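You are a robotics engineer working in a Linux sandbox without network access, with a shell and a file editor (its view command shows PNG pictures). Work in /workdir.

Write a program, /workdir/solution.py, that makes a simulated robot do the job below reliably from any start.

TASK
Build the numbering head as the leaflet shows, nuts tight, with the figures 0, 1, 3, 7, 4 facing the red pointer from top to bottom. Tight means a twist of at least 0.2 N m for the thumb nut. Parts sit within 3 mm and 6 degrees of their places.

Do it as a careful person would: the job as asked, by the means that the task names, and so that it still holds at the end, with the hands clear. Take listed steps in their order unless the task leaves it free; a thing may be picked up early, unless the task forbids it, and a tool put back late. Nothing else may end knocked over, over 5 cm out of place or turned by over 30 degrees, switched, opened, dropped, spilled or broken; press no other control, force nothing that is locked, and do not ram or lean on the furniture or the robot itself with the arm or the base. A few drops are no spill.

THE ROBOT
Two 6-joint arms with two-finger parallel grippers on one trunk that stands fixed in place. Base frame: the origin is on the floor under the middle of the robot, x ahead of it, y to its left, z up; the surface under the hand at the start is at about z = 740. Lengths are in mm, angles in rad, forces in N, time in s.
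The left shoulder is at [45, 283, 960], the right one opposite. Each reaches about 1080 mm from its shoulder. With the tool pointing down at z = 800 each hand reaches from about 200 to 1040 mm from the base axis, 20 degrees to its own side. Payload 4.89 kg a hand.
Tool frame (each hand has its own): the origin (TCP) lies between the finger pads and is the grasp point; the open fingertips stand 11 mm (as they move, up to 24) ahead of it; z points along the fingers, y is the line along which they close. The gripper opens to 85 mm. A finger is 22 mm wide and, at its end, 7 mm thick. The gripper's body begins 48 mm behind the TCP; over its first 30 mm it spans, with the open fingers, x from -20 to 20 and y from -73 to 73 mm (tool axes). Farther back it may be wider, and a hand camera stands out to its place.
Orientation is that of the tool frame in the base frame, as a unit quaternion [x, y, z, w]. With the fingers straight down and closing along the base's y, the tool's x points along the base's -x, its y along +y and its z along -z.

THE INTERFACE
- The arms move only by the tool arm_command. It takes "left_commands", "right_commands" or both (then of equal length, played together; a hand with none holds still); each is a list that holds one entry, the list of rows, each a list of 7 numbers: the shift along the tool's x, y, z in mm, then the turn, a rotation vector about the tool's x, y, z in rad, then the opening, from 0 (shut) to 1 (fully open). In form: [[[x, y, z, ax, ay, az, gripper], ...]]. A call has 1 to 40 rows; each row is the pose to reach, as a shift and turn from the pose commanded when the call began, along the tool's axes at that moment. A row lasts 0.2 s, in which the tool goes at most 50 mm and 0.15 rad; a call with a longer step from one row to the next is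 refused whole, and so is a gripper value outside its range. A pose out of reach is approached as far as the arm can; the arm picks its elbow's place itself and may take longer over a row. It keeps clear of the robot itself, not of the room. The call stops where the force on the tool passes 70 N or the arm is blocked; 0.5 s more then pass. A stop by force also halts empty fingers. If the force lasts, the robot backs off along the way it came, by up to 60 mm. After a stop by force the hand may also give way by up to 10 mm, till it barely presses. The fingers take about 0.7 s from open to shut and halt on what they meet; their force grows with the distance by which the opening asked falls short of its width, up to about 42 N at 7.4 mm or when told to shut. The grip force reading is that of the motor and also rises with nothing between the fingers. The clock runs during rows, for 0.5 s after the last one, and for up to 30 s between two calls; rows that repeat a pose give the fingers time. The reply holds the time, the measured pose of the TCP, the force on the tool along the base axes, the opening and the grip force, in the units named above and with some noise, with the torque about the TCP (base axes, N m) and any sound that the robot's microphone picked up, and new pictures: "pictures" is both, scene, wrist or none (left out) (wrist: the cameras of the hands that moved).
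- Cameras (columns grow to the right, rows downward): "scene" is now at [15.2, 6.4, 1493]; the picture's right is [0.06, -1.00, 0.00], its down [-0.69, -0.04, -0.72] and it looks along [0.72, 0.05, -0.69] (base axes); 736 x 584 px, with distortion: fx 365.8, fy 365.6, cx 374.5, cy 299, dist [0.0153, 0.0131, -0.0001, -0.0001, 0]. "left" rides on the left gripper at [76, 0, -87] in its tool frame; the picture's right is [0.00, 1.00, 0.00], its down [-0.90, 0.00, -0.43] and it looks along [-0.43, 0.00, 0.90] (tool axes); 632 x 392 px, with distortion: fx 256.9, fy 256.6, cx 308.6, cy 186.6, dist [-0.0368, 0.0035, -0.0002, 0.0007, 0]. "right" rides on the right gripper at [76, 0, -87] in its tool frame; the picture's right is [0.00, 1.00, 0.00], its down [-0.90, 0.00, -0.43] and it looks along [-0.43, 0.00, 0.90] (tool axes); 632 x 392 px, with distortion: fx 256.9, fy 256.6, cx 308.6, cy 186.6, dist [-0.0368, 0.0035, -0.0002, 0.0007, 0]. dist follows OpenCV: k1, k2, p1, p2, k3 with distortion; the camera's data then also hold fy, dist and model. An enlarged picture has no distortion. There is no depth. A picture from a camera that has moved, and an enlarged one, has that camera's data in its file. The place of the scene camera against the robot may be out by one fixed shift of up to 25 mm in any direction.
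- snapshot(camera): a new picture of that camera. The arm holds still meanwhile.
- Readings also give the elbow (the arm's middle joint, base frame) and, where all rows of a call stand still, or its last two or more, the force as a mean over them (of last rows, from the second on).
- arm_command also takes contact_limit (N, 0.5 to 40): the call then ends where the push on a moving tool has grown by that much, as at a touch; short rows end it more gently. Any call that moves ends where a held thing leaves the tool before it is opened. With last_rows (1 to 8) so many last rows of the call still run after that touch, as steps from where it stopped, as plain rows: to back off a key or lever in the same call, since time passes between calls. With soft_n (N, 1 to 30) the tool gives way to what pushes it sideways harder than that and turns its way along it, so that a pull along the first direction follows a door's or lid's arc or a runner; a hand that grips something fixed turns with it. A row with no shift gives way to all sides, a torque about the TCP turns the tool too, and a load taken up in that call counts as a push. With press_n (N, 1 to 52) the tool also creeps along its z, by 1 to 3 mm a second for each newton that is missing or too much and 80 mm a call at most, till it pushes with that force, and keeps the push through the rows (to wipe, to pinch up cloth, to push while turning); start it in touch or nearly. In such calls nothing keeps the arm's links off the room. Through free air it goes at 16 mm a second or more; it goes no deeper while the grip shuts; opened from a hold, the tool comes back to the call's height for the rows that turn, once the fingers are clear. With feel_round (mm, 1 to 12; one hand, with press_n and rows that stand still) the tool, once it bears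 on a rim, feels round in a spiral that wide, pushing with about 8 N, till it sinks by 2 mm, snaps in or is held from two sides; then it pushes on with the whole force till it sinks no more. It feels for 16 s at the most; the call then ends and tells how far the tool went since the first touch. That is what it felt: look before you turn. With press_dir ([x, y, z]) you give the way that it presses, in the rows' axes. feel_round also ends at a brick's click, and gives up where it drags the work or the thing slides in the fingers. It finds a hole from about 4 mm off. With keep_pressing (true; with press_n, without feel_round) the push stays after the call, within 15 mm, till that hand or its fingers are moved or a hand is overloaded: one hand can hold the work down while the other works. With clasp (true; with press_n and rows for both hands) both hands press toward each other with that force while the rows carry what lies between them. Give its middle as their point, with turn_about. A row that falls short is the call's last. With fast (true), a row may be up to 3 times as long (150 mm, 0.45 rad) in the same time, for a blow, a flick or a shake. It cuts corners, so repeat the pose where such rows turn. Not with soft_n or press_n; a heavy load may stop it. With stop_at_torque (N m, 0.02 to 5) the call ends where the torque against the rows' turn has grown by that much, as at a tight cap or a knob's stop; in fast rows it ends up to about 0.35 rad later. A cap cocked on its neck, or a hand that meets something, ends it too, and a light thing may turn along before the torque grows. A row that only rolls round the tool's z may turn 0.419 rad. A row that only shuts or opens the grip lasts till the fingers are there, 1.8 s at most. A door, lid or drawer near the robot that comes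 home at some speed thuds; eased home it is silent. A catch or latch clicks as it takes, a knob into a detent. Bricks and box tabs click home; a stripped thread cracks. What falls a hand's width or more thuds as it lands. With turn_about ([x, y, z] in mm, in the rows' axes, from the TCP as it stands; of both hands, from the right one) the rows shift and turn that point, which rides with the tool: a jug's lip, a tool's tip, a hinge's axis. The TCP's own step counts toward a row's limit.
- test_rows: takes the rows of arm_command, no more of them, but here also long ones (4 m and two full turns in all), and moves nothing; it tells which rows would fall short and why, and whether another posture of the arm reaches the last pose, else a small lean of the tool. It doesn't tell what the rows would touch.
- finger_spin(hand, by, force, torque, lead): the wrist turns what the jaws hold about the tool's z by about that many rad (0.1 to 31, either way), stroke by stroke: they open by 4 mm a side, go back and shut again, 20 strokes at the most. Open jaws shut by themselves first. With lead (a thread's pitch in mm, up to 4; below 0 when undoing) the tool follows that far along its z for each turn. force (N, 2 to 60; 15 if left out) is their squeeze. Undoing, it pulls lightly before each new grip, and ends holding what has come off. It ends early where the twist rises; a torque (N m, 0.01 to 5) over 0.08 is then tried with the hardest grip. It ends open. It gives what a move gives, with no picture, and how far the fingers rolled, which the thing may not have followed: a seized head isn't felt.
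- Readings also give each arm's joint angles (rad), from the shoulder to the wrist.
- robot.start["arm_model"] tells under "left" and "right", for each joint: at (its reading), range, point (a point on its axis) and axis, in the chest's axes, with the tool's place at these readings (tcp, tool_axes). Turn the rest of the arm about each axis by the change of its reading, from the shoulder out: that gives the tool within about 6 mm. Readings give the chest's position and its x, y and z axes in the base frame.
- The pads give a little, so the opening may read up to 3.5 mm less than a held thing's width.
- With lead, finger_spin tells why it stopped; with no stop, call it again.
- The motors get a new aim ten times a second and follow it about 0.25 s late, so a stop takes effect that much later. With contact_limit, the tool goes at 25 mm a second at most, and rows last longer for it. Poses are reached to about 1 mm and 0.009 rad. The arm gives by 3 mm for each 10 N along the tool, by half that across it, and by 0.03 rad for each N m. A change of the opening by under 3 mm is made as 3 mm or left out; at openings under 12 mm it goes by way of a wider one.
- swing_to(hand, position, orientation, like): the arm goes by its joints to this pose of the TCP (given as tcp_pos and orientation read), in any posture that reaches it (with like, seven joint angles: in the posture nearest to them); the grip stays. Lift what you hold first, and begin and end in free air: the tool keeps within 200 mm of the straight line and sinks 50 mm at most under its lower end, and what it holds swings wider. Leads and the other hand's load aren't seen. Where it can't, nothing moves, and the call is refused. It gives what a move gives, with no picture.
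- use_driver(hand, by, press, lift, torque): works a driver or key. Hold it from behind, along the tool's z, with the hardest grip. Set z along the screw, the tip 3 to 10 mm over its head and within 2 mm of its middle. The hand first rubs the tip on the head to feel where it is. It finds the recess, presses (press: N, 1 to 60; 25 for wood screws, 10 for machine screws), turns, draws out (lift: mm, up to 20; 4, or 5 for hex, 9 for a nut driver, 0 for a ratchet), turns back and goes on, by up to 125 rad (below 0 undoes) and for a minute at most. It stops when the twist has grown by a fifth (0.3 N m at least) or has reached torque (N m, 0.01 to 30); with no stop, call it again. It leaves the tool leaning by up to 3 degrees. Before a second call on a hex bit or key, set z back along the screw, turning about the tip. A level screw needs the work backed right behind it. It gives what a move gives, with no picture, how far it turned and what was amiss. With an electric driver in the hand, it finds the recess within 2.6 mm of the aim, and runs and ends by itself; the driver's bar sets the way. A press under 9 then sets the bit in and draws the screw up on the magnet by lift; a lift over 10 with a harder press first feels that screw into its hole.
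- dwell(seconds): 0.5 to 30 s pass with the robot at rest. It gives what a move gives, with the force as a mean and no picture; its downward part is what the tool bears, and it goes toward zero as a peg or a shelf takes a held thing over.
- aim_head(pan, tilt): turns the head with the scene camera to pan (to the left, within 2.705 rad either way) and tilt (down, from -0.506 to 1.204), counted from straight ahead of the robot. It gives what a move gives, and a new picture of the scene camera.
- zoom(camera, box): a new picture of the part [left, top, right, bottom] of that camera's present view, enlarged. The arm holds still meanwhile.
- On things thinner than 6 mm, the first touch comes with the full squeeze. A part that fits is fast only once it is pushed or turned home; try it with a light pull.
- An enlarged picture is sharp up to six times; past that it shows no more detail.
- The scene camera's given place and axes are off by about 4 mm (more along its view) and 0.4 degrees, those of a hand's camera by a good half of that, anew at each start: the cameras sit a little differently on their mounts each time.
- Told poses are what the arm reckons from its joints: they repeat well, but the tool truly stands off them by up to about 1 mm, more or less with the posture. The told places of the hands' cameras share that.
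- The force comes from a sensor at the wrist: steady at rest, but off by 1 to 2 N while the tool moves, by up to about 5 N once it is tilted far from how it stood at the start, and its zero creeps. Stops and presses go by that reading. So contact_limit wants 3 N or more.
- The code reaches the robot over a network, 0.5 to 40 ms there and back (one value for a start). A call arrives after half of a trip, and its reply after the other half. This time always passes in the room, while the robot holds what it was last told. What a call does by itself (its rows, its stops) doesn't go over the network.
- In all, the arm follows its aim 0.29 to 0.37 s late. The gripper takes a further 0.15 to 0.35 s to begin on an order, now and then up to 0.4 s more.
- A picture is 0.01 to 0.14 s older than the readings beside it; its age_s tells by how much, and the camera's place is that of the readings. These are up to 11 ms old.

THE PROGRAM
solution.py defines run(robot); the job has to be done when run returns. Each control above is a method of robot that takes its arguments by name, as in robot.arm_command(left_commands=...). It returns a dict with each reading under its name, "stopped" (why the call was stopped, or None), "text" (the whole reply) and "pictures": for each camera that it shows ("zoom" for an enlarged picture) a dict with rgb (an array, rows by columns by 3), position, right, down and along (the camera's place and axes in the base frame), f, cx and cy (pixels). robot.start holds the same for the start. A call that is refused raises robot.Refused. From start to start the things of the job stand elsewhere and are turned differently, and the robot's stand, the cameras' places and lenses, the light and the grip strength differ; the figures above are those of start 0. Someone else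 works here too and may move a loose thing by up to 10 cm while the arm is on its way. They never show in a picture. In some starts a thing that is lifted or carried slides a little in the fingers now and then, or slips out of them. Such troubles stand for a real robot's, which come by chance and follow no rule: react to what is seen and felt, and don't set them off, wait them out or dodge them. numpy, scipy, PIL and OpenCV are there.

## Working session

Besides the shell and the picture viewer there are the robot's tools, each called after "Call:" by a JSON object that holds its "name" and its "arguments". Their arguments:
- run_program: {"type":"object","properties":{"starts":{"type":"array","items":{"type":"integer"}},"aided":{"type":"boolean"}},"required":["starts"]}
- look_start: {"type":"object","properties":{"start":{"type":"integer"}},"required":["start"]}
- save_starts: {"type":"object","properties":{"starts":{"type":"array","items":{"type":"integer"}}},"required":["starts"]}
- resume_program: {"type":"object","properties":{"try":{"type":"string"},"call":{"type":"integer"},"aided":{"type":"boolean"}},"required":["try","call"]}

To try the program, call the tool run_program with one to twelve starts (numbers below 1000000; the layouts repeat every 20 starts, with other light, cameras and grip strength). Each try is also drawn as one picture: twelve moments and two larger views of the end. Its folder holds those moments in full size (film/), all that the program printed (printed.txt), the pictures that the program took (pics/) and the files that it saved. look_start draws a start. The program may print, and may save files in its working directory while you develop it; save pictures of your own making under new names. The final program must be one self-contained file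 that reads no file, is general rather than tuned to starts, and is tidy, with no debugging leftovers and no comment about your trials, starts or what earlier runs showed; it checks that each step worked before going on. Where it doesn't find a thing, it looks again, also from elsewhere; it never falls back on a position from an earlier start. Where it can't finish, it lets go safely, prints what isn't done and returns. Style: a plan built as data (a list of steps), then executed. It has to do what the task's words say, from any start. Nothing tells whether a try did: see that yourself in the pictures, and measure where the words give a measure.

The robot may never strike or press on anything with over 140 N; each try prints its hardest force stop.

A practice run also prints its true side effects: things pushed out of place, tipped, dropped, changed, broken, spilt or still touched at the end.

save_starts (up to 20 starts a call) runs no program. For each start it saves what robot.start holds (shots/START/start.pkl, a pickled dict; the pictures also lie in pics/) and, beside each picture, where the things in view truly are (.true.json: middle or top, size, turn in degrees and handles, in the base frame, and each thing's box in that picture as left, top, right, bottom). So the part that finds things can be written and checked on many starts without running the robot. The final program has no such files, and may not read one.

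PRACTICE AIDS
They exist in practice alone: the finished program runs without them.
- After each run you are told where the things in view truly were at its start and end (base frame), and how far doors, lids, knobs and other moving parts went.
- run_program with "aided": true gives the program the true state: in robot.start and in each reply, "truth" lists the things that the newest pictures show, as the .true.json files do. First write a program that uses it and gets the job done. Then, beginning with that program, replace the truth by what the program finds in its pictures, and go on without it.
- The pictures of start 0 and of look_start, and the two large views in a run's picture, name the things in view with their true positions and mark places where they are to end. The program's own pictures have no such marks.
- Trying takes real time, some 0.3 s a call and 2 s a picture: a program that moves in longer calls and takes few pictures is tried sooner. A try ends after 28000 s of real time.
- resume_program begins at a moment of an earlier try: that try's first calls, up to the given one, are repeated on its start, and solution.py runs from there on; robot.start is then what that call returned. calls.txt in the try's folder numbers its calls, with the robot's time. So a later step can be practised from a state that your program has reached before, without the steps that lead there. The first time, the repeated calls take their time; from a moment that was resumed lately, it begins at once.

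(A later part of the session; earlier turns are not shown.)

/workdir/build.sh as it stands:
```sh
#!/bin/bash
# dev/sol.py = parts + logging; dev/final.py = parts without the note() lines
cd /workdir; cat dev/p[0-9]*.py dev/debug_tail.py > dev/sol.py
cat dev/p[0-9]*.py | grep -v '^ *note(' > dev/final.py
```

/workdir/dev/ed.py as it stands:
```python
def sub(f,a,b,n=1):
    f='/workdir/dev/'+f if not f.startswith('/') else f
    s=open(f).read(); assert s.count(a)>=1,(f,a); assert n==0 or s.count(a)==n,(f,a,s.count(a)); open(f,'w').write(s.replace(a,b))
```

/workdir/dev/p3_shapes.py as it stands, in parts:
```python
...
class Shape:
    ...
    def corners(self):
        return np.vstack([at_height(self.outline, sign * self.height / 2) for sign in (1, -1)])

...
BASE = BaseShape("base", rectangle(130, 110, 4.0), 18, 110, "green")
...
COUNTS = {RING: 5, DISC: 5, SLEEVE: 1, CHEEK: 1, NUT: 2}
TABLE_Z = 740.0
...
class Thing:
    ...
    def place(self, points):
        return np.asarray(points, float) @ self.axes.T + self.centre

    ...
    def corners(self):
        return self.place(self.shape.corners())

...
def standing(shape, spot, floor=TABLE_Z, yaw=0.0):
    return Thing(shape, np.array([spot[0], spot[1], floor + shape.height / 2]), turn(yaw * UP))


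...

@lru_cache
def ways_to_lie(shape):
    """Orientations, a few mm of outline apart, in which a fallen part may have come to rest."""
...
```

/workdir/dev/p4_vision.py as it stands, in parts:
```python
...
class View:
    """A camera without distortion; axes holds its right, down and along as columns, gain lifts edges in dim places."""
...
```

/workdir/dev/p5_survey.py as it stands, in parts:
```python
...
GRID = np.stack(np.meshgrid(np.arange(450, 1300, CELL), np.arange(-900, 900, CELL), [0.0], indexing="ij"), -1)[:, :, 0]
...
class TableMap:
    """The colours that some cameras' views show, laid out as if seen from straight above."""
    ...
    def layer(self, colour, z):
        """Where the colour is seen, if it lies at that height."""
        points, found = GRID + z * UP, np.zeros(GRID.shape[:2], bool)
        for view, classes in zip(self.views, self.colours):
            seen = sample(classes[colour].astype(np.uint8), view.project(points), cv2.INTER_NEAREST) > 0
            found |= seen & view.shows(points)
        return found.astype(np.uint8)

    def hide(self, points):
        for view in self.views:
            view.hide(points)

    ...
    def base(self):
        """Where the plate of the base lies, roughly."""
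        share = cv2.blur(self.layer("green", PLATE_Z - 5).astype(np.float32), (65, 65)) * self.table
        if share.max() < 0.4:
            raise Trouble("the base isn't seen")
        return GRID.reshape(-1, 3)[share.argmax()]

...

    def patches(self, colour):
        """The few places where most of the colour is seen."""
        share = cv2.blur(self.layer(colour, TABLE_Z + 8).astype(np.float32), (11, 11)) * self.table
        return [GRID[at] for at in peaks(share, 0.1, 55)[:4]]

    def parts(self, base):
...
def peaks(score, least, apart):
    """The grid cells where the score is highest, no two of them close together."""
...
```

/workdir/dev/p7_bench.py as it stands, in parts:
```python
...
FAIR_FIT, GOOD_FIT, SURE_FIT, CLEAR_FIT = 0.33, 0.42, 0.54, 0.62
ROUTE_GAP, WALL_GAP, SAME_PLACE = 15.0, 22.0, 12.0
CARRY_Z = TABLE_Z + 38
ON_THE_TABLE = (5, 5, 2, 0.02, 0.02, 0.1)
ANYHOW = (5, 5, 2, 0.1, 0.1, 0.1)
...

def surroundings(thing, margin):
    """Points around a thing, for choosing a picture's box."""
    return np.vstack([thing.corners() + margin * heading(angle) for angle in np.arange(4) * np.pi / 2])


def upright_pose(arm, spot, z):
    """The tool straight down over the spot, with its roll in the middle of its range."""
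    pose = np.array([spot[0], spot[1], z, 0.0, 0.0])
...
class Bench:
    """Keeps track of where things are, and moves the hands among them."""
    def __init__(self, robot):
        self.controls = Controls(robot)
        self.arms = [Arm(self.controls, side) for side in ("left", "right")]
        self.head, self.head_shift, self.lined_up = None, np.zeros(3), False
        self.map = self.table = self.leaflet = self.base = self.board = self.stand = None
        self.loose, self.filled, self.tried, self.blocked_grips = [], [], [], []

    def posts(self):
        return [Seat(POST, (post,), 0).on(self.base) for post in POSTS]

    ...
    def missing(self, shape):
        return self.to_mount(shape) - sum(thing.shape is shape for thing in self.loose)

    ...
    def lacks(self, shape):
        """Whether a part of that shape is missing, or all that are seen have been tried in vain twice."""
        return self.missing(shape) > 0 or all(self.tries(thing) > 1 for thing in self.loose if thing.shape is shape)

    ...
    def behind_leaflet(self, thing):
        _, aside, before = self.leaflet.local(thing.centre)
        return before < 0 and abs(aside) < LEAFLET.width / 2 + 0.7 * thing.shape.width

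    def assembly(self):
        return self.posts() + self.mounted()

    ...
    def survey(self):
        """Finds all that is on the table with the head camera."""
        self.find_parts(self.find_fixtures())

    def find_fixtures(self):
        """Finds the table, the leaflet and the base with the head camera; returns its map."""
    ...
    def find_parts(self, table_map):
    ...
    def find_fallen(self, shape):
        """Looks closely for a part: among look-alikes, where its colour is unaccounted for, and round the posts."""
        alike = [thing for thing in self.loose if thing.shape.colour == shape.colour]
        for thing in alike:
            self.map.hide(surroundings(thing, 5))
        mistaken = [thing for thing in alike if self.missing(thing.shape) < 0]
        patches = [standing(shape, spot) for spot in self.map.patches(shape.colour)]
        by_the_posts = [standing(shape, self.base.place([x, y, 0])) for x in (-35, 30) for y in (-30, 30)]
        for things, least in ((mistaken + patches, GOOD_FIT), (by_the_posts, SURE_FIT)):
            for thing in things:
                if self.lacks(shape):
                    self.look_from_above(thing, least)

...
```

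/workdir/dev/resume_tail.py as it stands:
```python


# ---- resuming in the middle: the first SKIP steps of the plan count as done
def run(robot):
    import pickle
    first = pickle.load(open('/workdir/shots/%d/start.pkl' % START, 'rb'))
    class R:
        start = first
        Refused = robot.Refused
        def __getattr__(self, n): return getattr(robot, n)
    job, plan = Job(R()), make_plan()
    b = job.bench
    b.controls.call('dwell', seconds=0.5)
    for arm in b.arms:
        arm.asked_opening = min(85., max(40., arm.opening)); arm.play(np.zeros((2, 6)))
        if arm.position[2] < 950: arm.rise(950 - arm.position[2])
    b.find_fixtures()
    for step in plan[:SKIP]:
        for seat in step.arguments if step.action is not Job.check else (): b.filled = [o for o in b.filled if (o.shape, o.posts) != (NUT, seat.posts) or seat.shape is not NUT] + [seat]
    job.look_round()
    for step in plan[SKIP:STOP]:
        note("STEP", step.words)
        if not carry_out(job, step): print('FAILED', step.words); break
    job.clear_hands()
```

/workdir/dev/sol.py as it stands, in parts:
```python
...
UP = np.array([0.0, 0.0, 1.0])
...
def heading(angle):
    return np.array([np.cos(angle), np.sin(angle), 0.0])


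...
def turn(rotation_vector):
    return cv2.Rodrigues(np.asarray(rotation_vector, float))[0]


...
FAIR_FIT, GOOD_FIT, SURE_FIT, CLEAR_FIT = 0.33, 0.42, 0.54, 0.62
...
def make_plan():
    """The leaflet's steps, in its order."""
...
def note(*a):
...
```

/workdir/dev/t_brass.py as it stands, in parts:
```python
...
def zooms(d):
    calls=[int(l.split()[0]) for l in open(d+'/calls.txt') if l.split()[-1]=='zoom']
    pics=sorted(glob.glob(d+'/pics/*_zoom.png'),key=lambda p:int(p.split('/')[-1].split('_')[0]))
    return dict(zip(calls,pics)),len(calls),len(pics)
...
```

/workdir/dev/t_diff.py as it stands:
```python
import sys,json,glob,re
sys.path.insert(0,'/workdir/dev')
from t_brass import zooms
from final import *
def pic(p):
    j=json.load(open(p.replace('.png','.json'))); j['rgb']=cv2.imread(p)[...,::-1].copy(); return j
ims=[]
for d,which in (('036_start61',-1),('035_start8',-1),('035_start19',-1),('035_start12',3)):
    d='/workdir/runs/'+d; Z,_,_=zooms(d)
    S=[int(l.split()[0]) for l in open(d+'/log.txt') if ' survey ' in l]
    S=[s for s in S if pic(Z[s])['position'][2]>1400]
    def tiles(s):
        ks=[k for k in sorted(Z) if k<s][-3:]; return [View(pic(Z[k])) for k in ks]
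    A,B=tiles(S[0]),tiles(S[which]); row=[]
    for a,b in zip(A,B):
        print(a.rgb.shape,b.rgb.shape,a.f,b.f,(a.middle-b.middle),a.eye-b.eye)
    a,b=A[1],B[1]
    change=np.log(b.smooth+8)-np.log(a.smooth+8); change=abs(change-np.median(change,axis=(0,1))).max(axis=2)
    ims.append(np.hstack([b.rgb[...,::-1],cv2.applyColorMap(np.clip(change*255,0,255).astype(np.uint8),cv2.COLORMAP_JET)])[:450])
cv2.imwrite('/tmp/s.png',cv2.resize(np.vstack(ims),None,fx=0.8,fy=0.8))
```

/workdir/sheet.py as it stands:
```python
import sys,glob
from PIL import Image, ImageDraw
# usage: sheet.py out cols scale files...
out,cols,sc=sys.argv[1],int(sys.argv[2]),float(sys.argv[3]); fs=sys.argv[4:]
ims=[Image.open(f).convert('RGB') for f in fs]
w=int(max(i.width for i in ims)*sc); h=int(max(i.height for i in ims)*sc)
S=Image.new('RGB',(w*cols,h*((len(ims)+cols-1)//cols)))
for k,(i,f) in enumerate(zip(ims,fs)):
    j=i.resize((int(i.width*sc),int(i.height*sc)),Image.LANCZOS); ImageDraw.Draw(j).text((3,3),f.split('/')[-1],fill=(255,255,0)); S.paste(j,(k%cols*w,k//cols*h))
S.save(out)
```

View /tmp/s.png

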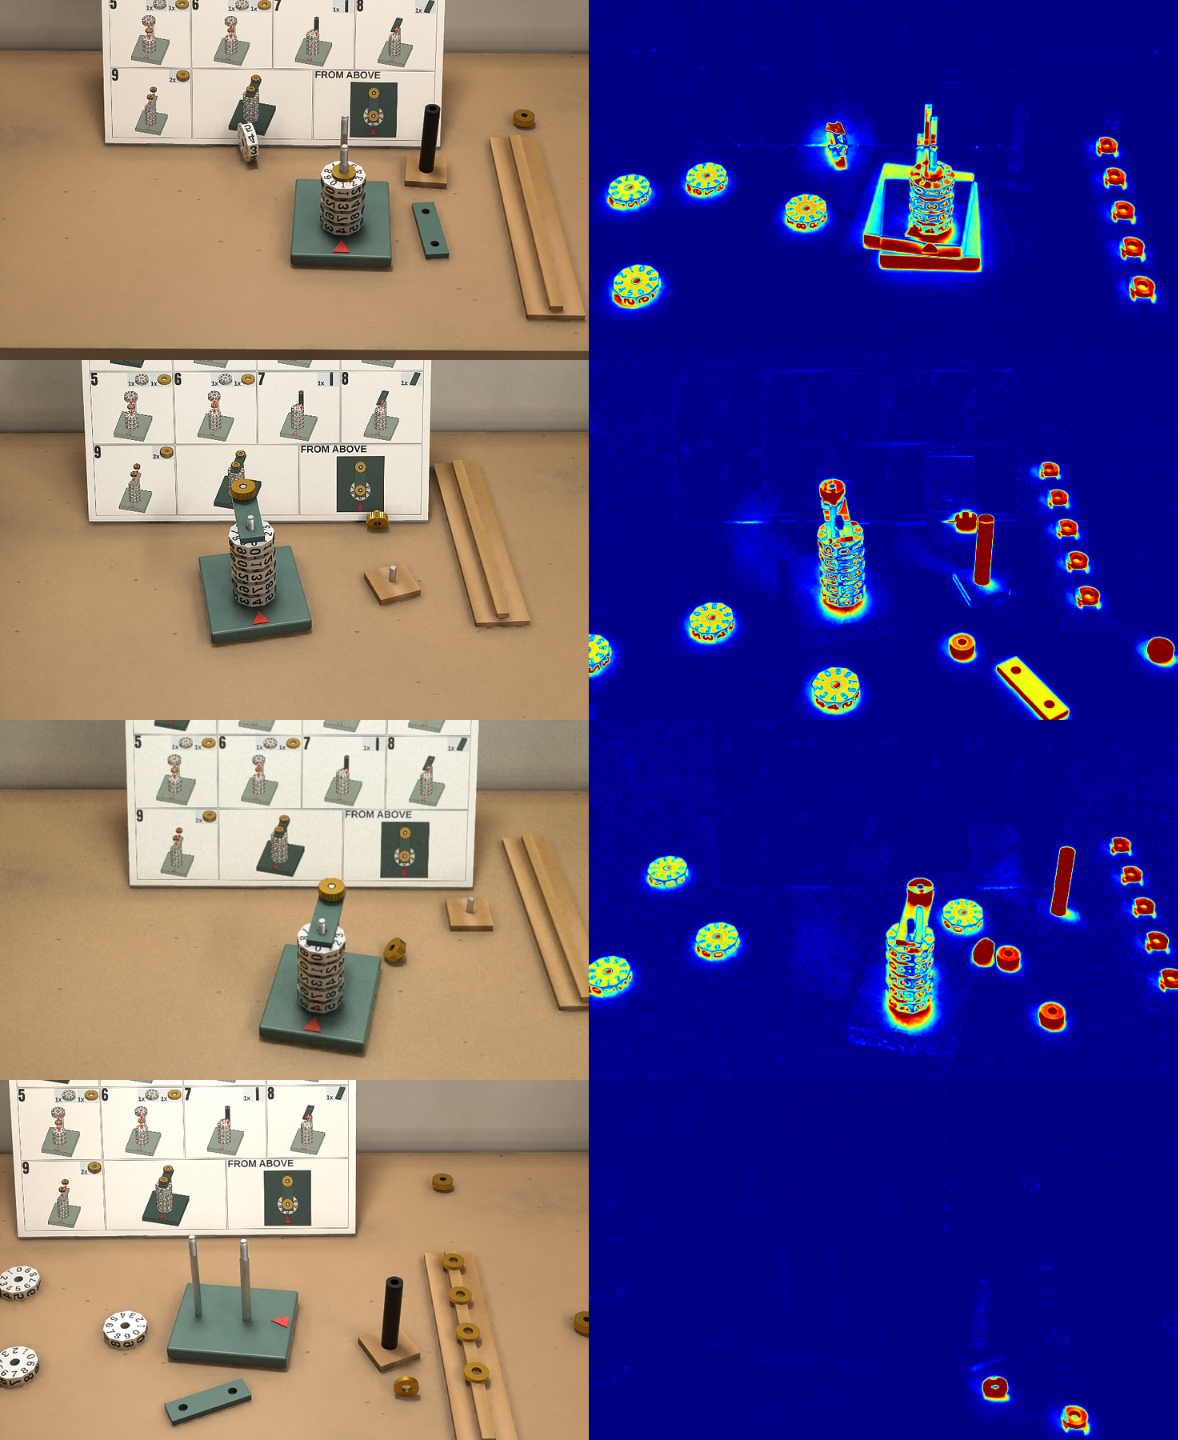

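```bash
cd /workdir/dev && cat > /tmp/e6.py <<'EOF'
import sys; sys.path.insert(0,'/workdir/dev')
from ed import sub
sub('p5_survey.py', '''    def patches(self, colour):
        """The few places where most of the colour is seen."""
        share = cv2.blur(self.layer(colour, TABLE_Z + 8).astype(np.float32), (11, 11)) * self.table
        return [GRID[at] for at in peaks(share, 0.1, 55)[:4]]
''', '''    def patches(self, colour, known):
        """The places where most of the colour is seen, apart from the known things."""
        for thing in known:
            self.hide(surroundings(thing, 5))
        share = cv2.blur(self.layer(colour, TABLE_Z + 11).astype(np.float32), (11, 11)) * self.table
        return [GRID[at] for at in peaks(share, 0.1, 55)]

    def newcomers(self, earlier, known):
        """The places where something other than the known things shows that an earlier map of these views lacks."""
        bare = copy(self)
        bare.views = [copy(view) for view in self.views]
        for view, old, classes in zip(bare.views, earlier.views, self.colours):
            change = np.log(view.smooth + 8) - np.log(old.smooth + 8)
            classes["new"] = (abs(change - np.median(change, axis=(0, 1))).max(axis=2) > 0.4) & ~classes["wood"]
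            view.cover = np.zeros_like(view.cover)
        return bare.patches("new", known)
''')
sub('p7_bench.py', '''def surroundings(thing, margin):
    """Points around a thing, for choosing a picture's box."""
    return np.vstack([thing.corners() + margin * heading(angle) for angle in np.arange(4) * np.pi / 2])


''', '')
sub('p3_shapes.py', '''@lru_cache
def ways_to_lie''', '''def surroundings(thing, margin):
    """Points round a thing, at that distance from it."""
    return np.vstack([thing.corners() + margin * heading(angle) for angle in np.arange(4) * np.pi / 2])


@lru_cache
def ways_to_lie''')
sub('p7_bench.py', '''        self.loose, self.filled, self.tried, self.blocked_grips = [], [], [], []
''', '''        self.first_map, self.first_parts, self.newcomers = None, [], []
        self.loose, self.filled, self.tried, self.blocked_grips = [], [], [], []
''')
sub('p7_bench.py', '''        """Finds all that is on the table with the head camera."""
        self.find_parts(self.find_fixtures())
''', '''        """Finds all that is on the table with the head camera, and where something unknown has turned up."""
        self.find_parts(self.find_fixtures())
        if self.first_map is None:
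            self.first_map, self.first_parts = self.map, [copy(thing) for thing in self.loose]
        known = [self.base] + self.assembly() + self.loose + self.first_parts
        self.newcomers = self.map.newcomers(self.first_map, known)
        note("newcomers", *self.newcomers)
''')
sub('p7_bench.py', '''        """Looks closely for a part: among look-alikes, where its colour is unaccounted for, and round the posts."""
        alike = [thing for thing in self.loose if thing.shape.colour == shape.colour]
        for thing in alike:
            self.map.hide(surroundings(thing, 5))
        mistaken = [thing for thing in alike if self.missing(thing.shape) < 0]
        patches = [standing(shape, spot) for spot in self.map.patches(shape.colour)]
        by_the_posts = [standing(shape, self.base.place([x, y, 0])) for x in (-35, 30) for y in (-30, 30)]
        for things, least in ((mistaken + patches, GOOD_FIT), (by_the_posts, SURE_FIT)):
''', '''        """Looks closely for a part: among look-alikes, newcomers and patches of its colour, and round the posts."""
        mistaken = [thing for thing in self.loose if thing.shape.colour == shape.colour and self.missing(thing.shape) < 0]
        newcomers = [standing(shape, spot) for spot in self.newcomers]
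        patches = [standing(shape, spot) for spot in self.map.patches(shape.colour, self.loose)]
        patches = [thing for thing in patches if thing.centre[0] < FARTHEST_X and not self.behind_leaflet(thing)]
        by_the_posts = [standing(shape, self.base.place([x, y, 0])) for x in (-35, 30) for y in (-30, 30)]
        for things, least in ((mistaken + newcomers[:3] + patches[:3], GOOD_FIT), (by_the_posts, SURE_FIT)):
''')
sub('p7_bench.py', "CARRY_Z = TABLE_Z + 38\n", "CARRY_Z, FARTHEST_X = TABLE_Z + 38, 1140.0\n")
EOF
python3 /tmp/e6.py; cd ..; ./build.sh; cat >> dev/t_diff.py <<'EOF'
# newcomers on stored surveys
SH={s.name.split()[-1]:s for s in [*COUNTS,BASE]}
def things(line):
    out=[]
    for n,c,y in re.findall(r'(\w+)\[([^\]]*)\] y(-?\d+\.\d)',line):
        if n in SH: out.append(Thing(SH[n],np.array(c.split(),float),turn(np.radians(float(y))*UP)))
    return out
for d in sorted(glob.glob('/workdir/runs/03[456]_start*')):
    Z,_,_=zooms(d); L=open(d+'/log.txt').read().split('\n')
    sh=np.array(re.findall(r'-?\d+\.\d*',[l for l in L if 'head shift' in l][0].split('shift')[1]),float)
    S=[(i,int(l.split()[0])) for i,l in enumerate(L) if ' survey ' in l and pic(Z[int(l.split()[0])])['position'][2]>1400]
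    def tmap(s):
        ks=[k for k in sorted(Z) if k<s][-3:]; return TableMap([[View(pic(Z[k]),np.array(pic(Z[k])['position'])+sh) for k in ks]])
    if len(S)<2: continue
    A=tmap(S[0][1]); first=things(L[S[0][0]])[1:]; last=None; rep=[]
    for i,s in S[1::max(1,len(S)//6)]:
        now=things(L[i]); b=Bench.__new__(Bench); b.base=now[0]
        steps=[l.split('STEP ')[1] for l in L[:i] if ' STEP ' in l]; plan=make_plan(); k=len(steps)-1
        b.filled=[seat for st in plan[:k] for seat in st.arguments]
        rep.append((s,[tuple(p[:2].astype(int).tolist()) for p in tmap(s).newcomers(A,now+b.assembly()+first)]))
    print(d.split('/')[-1],rep)
EOF
python3 dev/t_diff.py | tail -n +13
```

```text
034_start0 [(44, [(790, -186)]), (117, [(660, 166), (638, 116)]), (190, [(660, 166), (834, -202), (638, 116)]), (232, [(660, 166), (844, -156), (638, 116)]), (316, [(660, 166), (638, 116)]), (382, [(660, 166), (638, 116)])]
034_start11 [(44, [(818, -54)]), (160, []), (286, [(896, -80)]), (415, []), (475, [(898, 8)]), (558, [(884, -82)]), (644, [(682, 178), (898, -28), (734, 194)]), (756, [(898, -28)])]
034_start16 [(46, [(798, -102)]), (192, []), (305, [(972, -68), (1026, -70)]), (451, [(904, -124), (882, -74), (972, -68), (1026, -70), (750, -194)]), (568, [(972, -68), (1026, -70), (750, -194)]), (606, [(972, -68), (1026, -70), (750, -194)])]
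034_start18 [(42, [(718, -250)]), (150, []), (262, []), (323, []), (411, [(796, -234)]), (515, []), (544, [])]
034_start2 [(43, [(696, -290)]), (204, [(792, -194)]), (310, [(792, -194)]), (358, [(792, -194)]), (486, [(792, -194)]), (571, [(792, -194)]), (697, [(792, -194)])]
034_start5 [(43, [(728, -200)]), (162, [(802, -210)]), (243, [(802, -210)]), (301, [(802, -210)]), (382, [(802, -210)]), (413, [(802, -210)])]
034_start7 [(44, [(804, -36)]), (164, []), (352, []), (468, [(992, 128)]), (504, [(992, 128)]), (599, [(992, 128)])]
034_start9 [(45, [(744, -68)]), (118, [(786, -64)]), (192, [(852, -78)]), (239, [(852, -78)]), (315, [(852, -78)]), (354, [(852, -78)]), (372, [(852, -78)]), (390, [(852, -78)])]
035_start1 [(63, [(782, -156), (976, -46), (1044, -58)]), (135, [(976, -46), (1044, -58)]), (174, [(976, -46), (1044, -58)]), (256, [(834, -170), (976, -46), (1044, -58)]), (322, [(976, -46), (1044, -58)]), (382, [(976, -46), (1044, -58)]), (413, [(976, -52), (1030, -58)]), (429, [(976, -52), (1030, -58)])]
035_start10 [(42, [(736, -104)]), (133, []), (235, []), (347, [(876, -128)]), (474, []), (590, [(918, 50)])]
035_start12 [(43, []), (344, [(770, -36)]), (652, []), (896, [(692, -116)]), (1171, []), (1401, [])]
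035_start13 [(44, [(786, -78)]), (142, [(800, -132)]), (235, [(850, -214)]), (316, []), (415, [(920, -178)]), (536, []), (629, [(888, -144)])]
035_start15 [(43, [(740, -306)]), (79, []), (115, []), (124, []), (132, []), (140, []), (148, []), (156, [])]
035_start19 [(41, []), (201, []), (316, [(848, -126)]), (424, []), (513, []), (657, []), (685, [])]
035_start3 [(48, [(1066, 130)]), (58, [(1066, 130)]), (67, [(1066, 130)]), (76, [(1066, 130)]), (85, [(1066, 130)]), (94, [(1066, 130)])]
035_start4 [(42, [(794, -98)]), (118, []), (228, [(854, -96)]), (290, [(854, -94)]), (382, [(854, -94)]), (471, [(700, 42)]), (549, [(700, 44)]), (627, [(700, 44)])]
035_start6 [(43, [(748, -222)]), (95, []), (172, [(858, -182)]), (226, [(878, -130)]), (278, [(878, -130)]), (297, [(878, -130)]), (315, [(878, -130)])]
035_start8 [(43, []), (213, [(824, -80)]), (400, [(968, -254)]), (595, []), (708, [(938, -92)]), (776, [(938, -92)]), (841, [(938, -92)])]
036_start56 [(302, [(932, 68)])]
036_start57 [(198, [])]
036_start61 [(119, [(976, -44), (1044, -56)]), (141, [(1000, 64), (930, 56), (976, -44), (1044, -56)]), (281, [(1000, 64), (930, 56), (976, -44), (1044, -56)]), (295, [(998, 64), (930, 56), (976, -44), (1044, -56)]), (309, [(998, 64), (930, 56), (976, -44), (1044, -56)]), (323, [(1000, 64), (930, 56), (976, -44)]), (337, [(998, 64), (930, 56), (976, -44), (1044, -56)]), (350, [(998, 64), (930, 56), (976, -44), (1044, -56)])]
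```

```bash
cd /workdir/dev && cat > /tmp/e7.py <<'EOF'
import sys; sys.path.insert(0,'/workdir/dev')
from ed import sub
sub('p7_bench.py', '''        if self.first_map is None:
            self.first_map, self.first_parts = self.map, [copy(thing) for thing in self.loose]
        known = [self.base] + self.assembly() + self.loose + self.first_parts
        self.newcomers = self.map.newcomers(self.first_map, known)
''', '''        known = [self.base] + self.assembly() + self.loose
        if self.first_map is None:
            self.first_map, self.first_things = self.map, [copy(thing) for thing in known]
        self.newcomers = self.map.newcomers(self.first_map, known + self.first_things)
''')
sub('p7_bench.py', 'self.first_map, self.first_parts, self.newcomers', 'self.first_map, self.first_things, self.newcomers')
EOF
python3 /tmp/e7.py; cd ..; ./build.sh; (cat dev/sol.py; echo "START=61; SKIP=11; STOP=12; ATTEMPTS=3"; cat dev/resume_tail.py | sed 's/^    job.look_round()$/    job.look_round(); _s = b.survey\n    def _survey():\n        _s(); b.newcomers = [np.array([1000., 64, 0]), np.array([930., 56, 0])] if b.missing(DISC) else []\n    b.survey = _survey/') > solution.py; tail -14 solution.py
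```

```text
    for arm in b.arms:
        arm.asked_opening = min(85., max(40., arm.opening)); arm.play(np.zeros((2, 6)))
        if arm.position[2] < 950: arm.rise(950 - arm.position[2])
    b.find_fixtures()
    for step in plan[:SKIP]:
        for seat in step.arguments if step.action is not Job.check else (): b.filled = [o for o in b.filled if (o.shape, o.posts) != (NUT, seat.posts) or seat.shape is not NUT] + [seat]
    job.look_round(); _s = b.survey
    def _survey():
        _s(); b.newcomers = [np.array([1000., 64, 0]), np.array([930., 56, 0])] if b.missing(DISC) else []
    b.survey = _survey
    for step in plan[SKIP:STOP]:
        note("STEP", step.words)
        if not carry_out(job, step): print('FAILED', step.words); break
    job.clear_hands()
```

Call:
{"name": "resume_program", "arguments": {"try": "runs/036_start61", "call": 272}}

```text
start 61: the program ran to its end; ended at 817 s after 150 calls; force stops 0; side effects: none; picture: runs/039_start61/film.png
truly, at the start (base frame, mm): numbering head base middle [850.0, -42.0, 805.0], turned -100.0 degrees; spacer ring middle [717.0, -270.0, 758.0], turned -91.0 degrees; figure disc middle [844.0, 90.0, 746.0], turned -28.0 degrees; spacer ring middle [777.0, -271.0, 758.0], turned -91.0 degrees; figure disc middle [727.0, 260.0, 746.0], turned 82.0 degrees; spacer ring middle [837.0, -272.0, 758.0], turned -91.0 degrees; figure disc middle [901.0, 213.0, 746.0], turned 34.0 degrees; spacer ring middle [897.0, -273.0, 758.0], turned -91.0 degrees; figure disc middle [879.0, 300.0, 746.0], turned -143.0 degrees; spacer ring middle [957.0, -274.0, 758.0], turned -91.0 degrees; figure disc middle [844.0, 411.0, 746.0], turned 117.0 degrees; distance sleeve middle [921.0, -158.0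, 795.0], turned -96.0 degrees; top cheek middle [819.0, -153.0, 744.0], turned 96.0 degrees; thumb nut middle [1038.0, -416.0, 747.0], turned -56.0 degrees; thumb nut middle [1026.0, -294.0, 747.0], turned -4.0 degrees; spacer board middle [837.0, -272.0, 748.0], turned -91.0 degrees
truly, at the end (base frame, mm): numbering head base middle [826.0, -53.0, 805.0], turned -92.0 degrees; figure disc middle [738.0, 108.0, 746.0], turned 139.0 degrees; figure disc middle [812.0, -52.0, 769.0], turned 123.0 degrees; figure disc middle [812.0, -52.0, 823.0], turned -128.0 degrees; figure disc middle [812.0, -52.0, 805.0], turned 160.0 degrees; spacer ring middle [812.0, -52.0, 832.0], turned -89.0 degrees; figure disc middle [812.0, -52.0, 787.0], turned 16.0 degrees; distance sleeve middle [921.0, -158.0, 795.0], turned -96.0 degrees; top cheek middle [819.0, -153.0, 744.0], turned 96.0 degrees; thumb nut middle [1038.0, -416.0, 747.0], turned -56.0 degrees; thumb nut middle [1026.0, -294.0, 747.0], turned -4.0 degrees
put on the disc with figure 0: the figure disc isn't where it was
put on the disc with figure 0: the figure disc isn't where it was
put on the disc with figure 0: the figure disc slipped out of the fingers
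FAILED put on the disc with figure 0
```

```bash
cd /workdir && d=runs/039_start61; grep -v ' base base\| read \| seat \| survey \|newcomers' $d/log.txt | cut -c1-200 | sed -n 5,70p; python3 sheet.py /tmp/s.png 4 0.7 $(ls $d/fit_*part.jpg | head -16)
```

```text
53 t622 plain disc[1005.19   51.78  746.34] y14.4 a[-0.2 -0.1] 0.00 any disc[970.59  93.87 762.76] y0.6 a[48.9 -0.2] 0.50
53 t622 part disc[970.59  93.87 762.76] y0.6 a[48.9 -0.2] 0.46
53 t622 grasp left [966.16  93.89 776.4   -0.     0.31] 64.80 False
56 t631 plain disc[969.32  97.28 764.01] y11.2 a[48.7 -0.4] 0.49 any disc[970.2   97.67 762.6 ] y-0.7 a[48.7 -0.2] 0.32
56 t631 part disc[969.32  97.28 764.01] y11.2 a[48.7 -0.4] 0.49
56 t631 grasp left [964.89  97.31 777.65  -0.01   0.31] 64.80 False
58 t638 plain disc[967.49  94.01 764.43] y7.1 a[48.5 -0.5] 0.11 any disc[964.1   98.1  764.61] y2.7 a[44.9  0. ] 0.21
58 t638 part disc[964.1   98.1  764.61] y2.7 a[44.9  0. ] 0.17
58 t638 TROUBLE the figure disc isn't where it was
84 t681 plain disc[1005.46   51.63  746.08] y17.6 a[-0.4  0.2] 0.00 any disc[970.59  93.83 762.79] y-0.7 a[49.  -0.2] 0.49
84 t681 part disc[970.59  93.83 762.79] y-0.7 a[49.  -0.2] 0.45
84 t681 grasp left [966.16  93.85 776.43  -0.     0.31] 64.80 False
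87 t690 plain disc[969.5   97.2  763.81] y7.9 a[48.6 -0.3] 0.47 any disc[970.48  94.45 762.22] y-0.7 a[48.6 -0.3] 0.36
87 t690 part disc[969.5   97.2  763.81] y7.9 a[48.6 -0.3] 0.47
87 t690 grasp left [965.07  97.23 777.44  -0.01   0.31] 64.80 False
89 t696 plain disc[968.23  93.81 763.9 ] y7.2 a[48.6 -0.5] 0.13 any disc[963.45  96.4  763.92] y5.0 a[46.3  0.9] 0.17
89 t696 part disc[968.23  93.81 763.9 ] y7.2 a[48.6 -0.5] 0.13
89 t696 TROUBLE the figure disc isn't where it was
115 t739 plain disc[974.2   48.41 747.13] y14.0 a[-0.5  0.3] 0.30 any disc[965.99  52.29 763.55] y-84.3 a[  9.5 -53.4] 0.42
115 t739 part disc[965.99  52.29 763.55] y-84.3 a[  9.5 -53.4] 0.38
117 t745 plain disc[958.48  48.69 746.17] y-5.0 a[ 0.4 -0.2] 0.27 any disc[954.67  59.76 764.68] y20.2 a[-19.9  53.7] 0.91
117 t745 part disc[954.67  59.76 764.68] y20.2 a[-19.9  53.7] 0.87
119 t751 part disc[954.56  59.69 764.75] y20.3 a[-19.8  53.7] 0.88
119 t751 drag left [954.74  64.35 815.09   2.62  -0.45] [-45.   0.   0.]
124 t768 drawn [-44.94   1.05 -12.89] [-0.6, 0.8, 0.3]
129 t778 part disc[942.87  56.1  764.33] y18.5 a[-17.4  54.6] 0.86
129 t778 grasp left [939.79  65.77 774.47  -1.26   0.79] 56.80 False
132 t784 part disc[943.04  55.61 763.36] y17.7 a[-17.6  54.5] 0.84
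132 t784 grasp left [939.93  65.26 773.5   -1.26   0.79] 56.80 False
134 t789 grip [-0.33  0.24 -0.3 ] 49.30 [-0.8, 0.0, 1.6]
135 t790 rest [737.16  98.17 764.49  -1.66  -0.79]
139 t798 grasp left [737.91 108.14 763.14  -1.97   0.  ] 64.80 True
142 t802 part disc[738.3  107.81 746.57] y49.2 a[0. 0.] 0.89
142 t802 grasp left [738.3  107.81 763.14  -1.97   0.  ] 64.80 True
144 t804 part disc[738.53 108.24 746.48] y49.2 a[0. 0.] 0.92
144 t804 grasp left [738.53 108.24 763.14  -1.97   0.  ] 64.80 True
146 t808 grip [-0.23 -0.74  0.46] 46.80 [-0.1, -0.1, 0.8]
147 t809 stopped arm_command stopped in row 3 (left hand): the held thing left the tool; the comman
147 t809 TROUBLE the figure disc slipped out of the fingers
```

View /tmp/s.png

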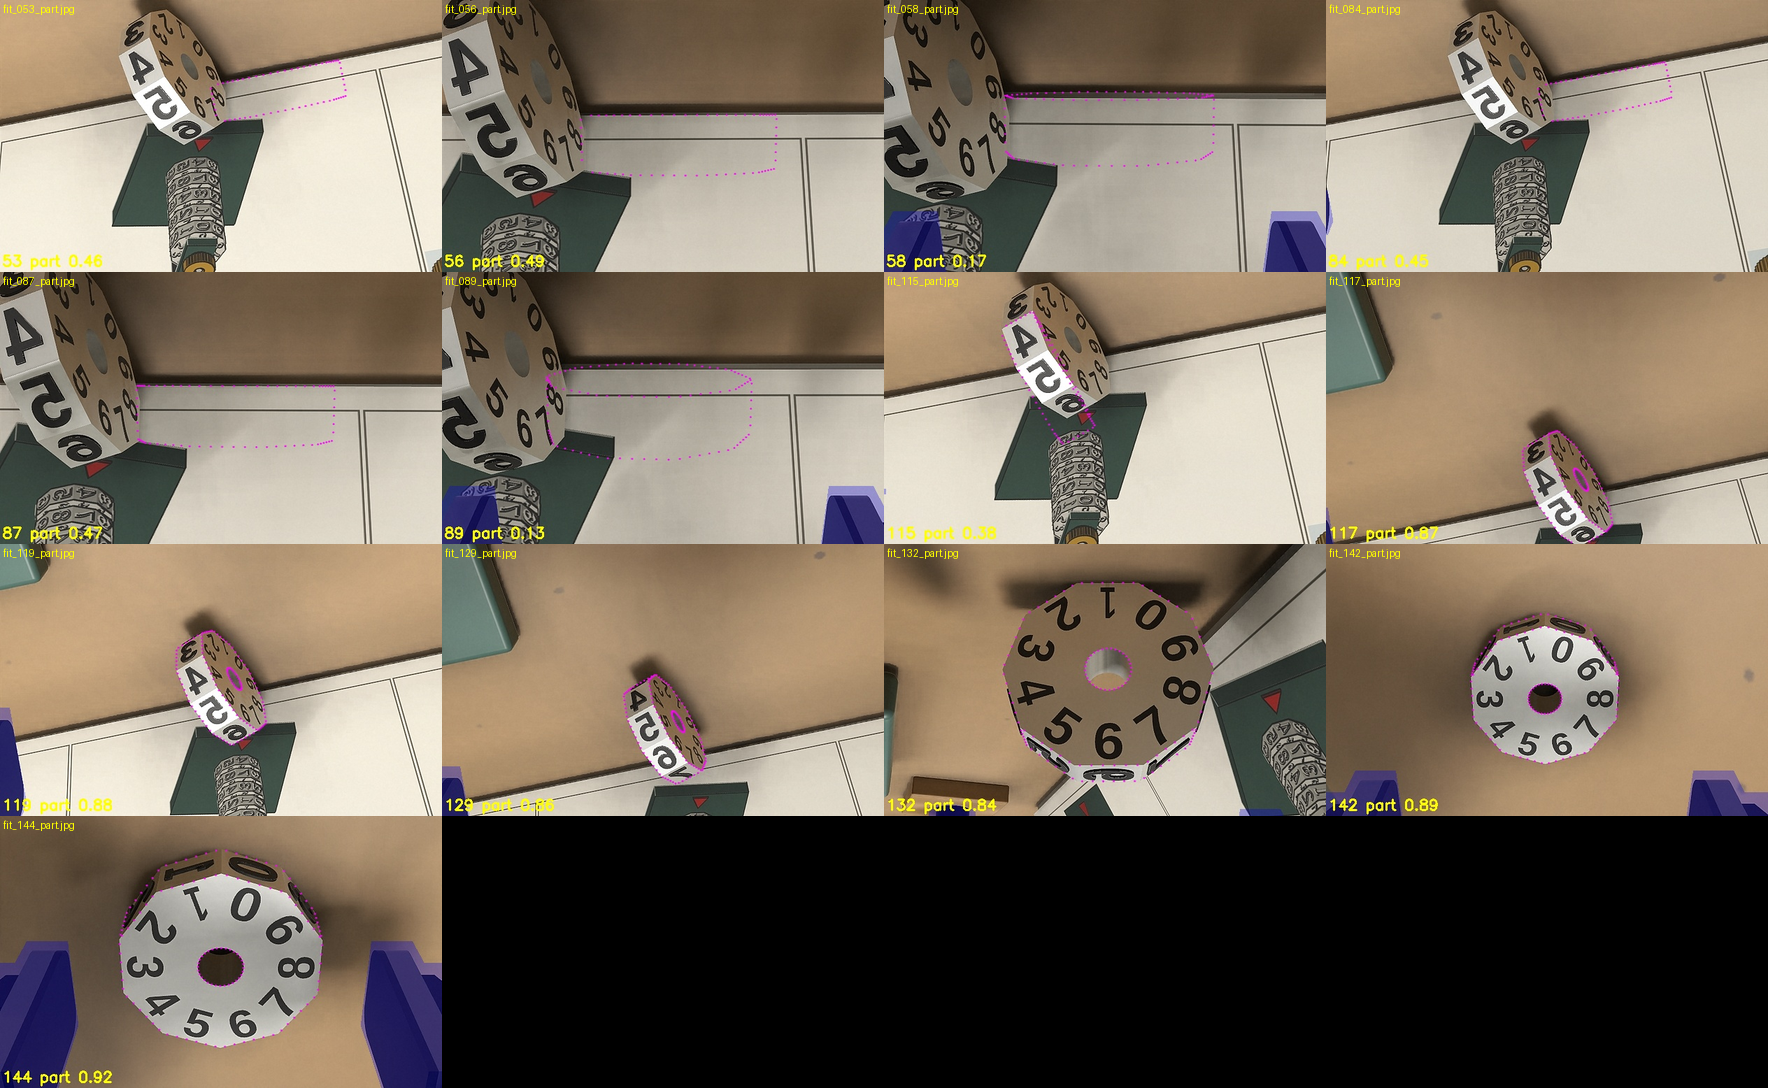

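```bash
cd /workdir/dev && cat > /tmp/e8.py <<'EOF'
import sys; sys.path.insert(0,'/workdir/dev')
from ed import sub
sub('p7_bench.py', '''        mistaken = [thing for thing in self.loose if thing.shape.colour == shape.colour and self.missing(thing.shape) < 0]
        newcomers = [standing(shape, spot) for spot in self.newcomers]
        patches = [standing(shape, spot) for spot in self.map.patches(shape.colour, self.loose)]
        patches = [thing for thing in patches if thing.centre[0] < FARTHEST_X and not self.behind_leaflet(thing)]
        by_the_posts = [standing(shape, self.base.place([x, y, 0])) for x in (-35, 30) for y in (-30, 30)]
        for things, least in ((mistaken + newcomers[:3] + patches[:3], GOOD_FIT), (by_the_posts, SURE_FIT)):
''', '''        clues = [thing for thing in self.loose if thing.shape.colour == shape.colour and self.missing(thing.shape) < 0]
        clues += [standing(shape, spot) for spot in self.newcomers[:3]]
        patches = [standing(shape, spot) for spot in self.map.patches(shape.colour, self.loose + clues)]
        clues += [thing for thing in patches if thing.centre[0] < FARTHEST_X and not self.behind_leaflet(thing)][:3]
        by_the_posts = [standing(shape, self.base.place([x, y, 0])) for x in (-35, 30) for y in (-30, 30)]
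        for things, least in ((clues, CLEAR_FIT), (by_the_posts, SURE_FIT), (clues, GOOD_FIT)):
''')
EOF
python3 /tmp/e8.py; cd ..; ./build.sh; (cat dev/sol.py; echo 'DROPS={"spacer ring":1,"figure disc":1,"distance sleeve":1,"top cheek":1,"thumb nut":1}; FROM=0.0; KEEP=None'; cat dev/drop_tail.py) > solution.py; for d in runs/036_start5[67]; do grep -B6 -A3 TROUBLE $d/log.txt | grep -v survey | cut -c1-220; done
```

```text
291 t665 STEP put on the front nut
291 t665 grasp right [1011.56 -257.17  767.76    1.05    0.47] 44 True
294 t672 part nut[1014.11 -253.25  746.51] y-0.5 a[0. 0.] 0.81
294 t672 grasp right [1012.56 -255.88  767.76    1.04    0.47] 44 True
296 t674 plain nut[1007.73 -251.81  746.61] y-0.8 a[ 0.1 -0.2] 0.09 any nut[1007.88 -247.01  754.69] y10.6 a[-52.   -9.7] 0.00
296 t674 part nut[1007.73 -251.81  746.61] y-0.8 a[0. 0.] 0.09
296 t674 TROUBLE the thumb nut isn't where it was
302 t684 base base[844.59 -27.82 748.8 ] y126.8 a[ 0.1 -0.1] 0.73
302 t684 grasp right [1006.86 -353.17  767.57    0.26    0.31] 44 True
184 t352 grasp left [825.58 160.49 763.14  -0.09   0.  ] 64.80 True
190 t367 read 0.8247277 0.33128718 0.38022345
190 t367 part disc[821.47 159.55 746.7 ] y-59.4 a[0. 0.] 0.85
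190 t367 grasp left [821.47 159.55 763.14  -0.72   0.  ] 64.80 True
192 t370 plain disc[825.49 164.91 746.92] y-59.1 a[0.1 0.1] 0.05 any disc[827.28 164.18 763.26] y-36.5 a[ 37.7 -28.7] 0.15
192 t370 part disc[827.28 164.18 763.26] y-36.5 a[ 37.7 -28.7] 0.11
192 t370 TROUBLE the figure disc isn't where it was
198 t380 base base[813.21  15.48 750.05] y144.4 a[-0.1  0.1] 0.80
201 t391 base base[811.27  16.45 748.79] y145.0 a[-0.  -0.3] 0.83
```

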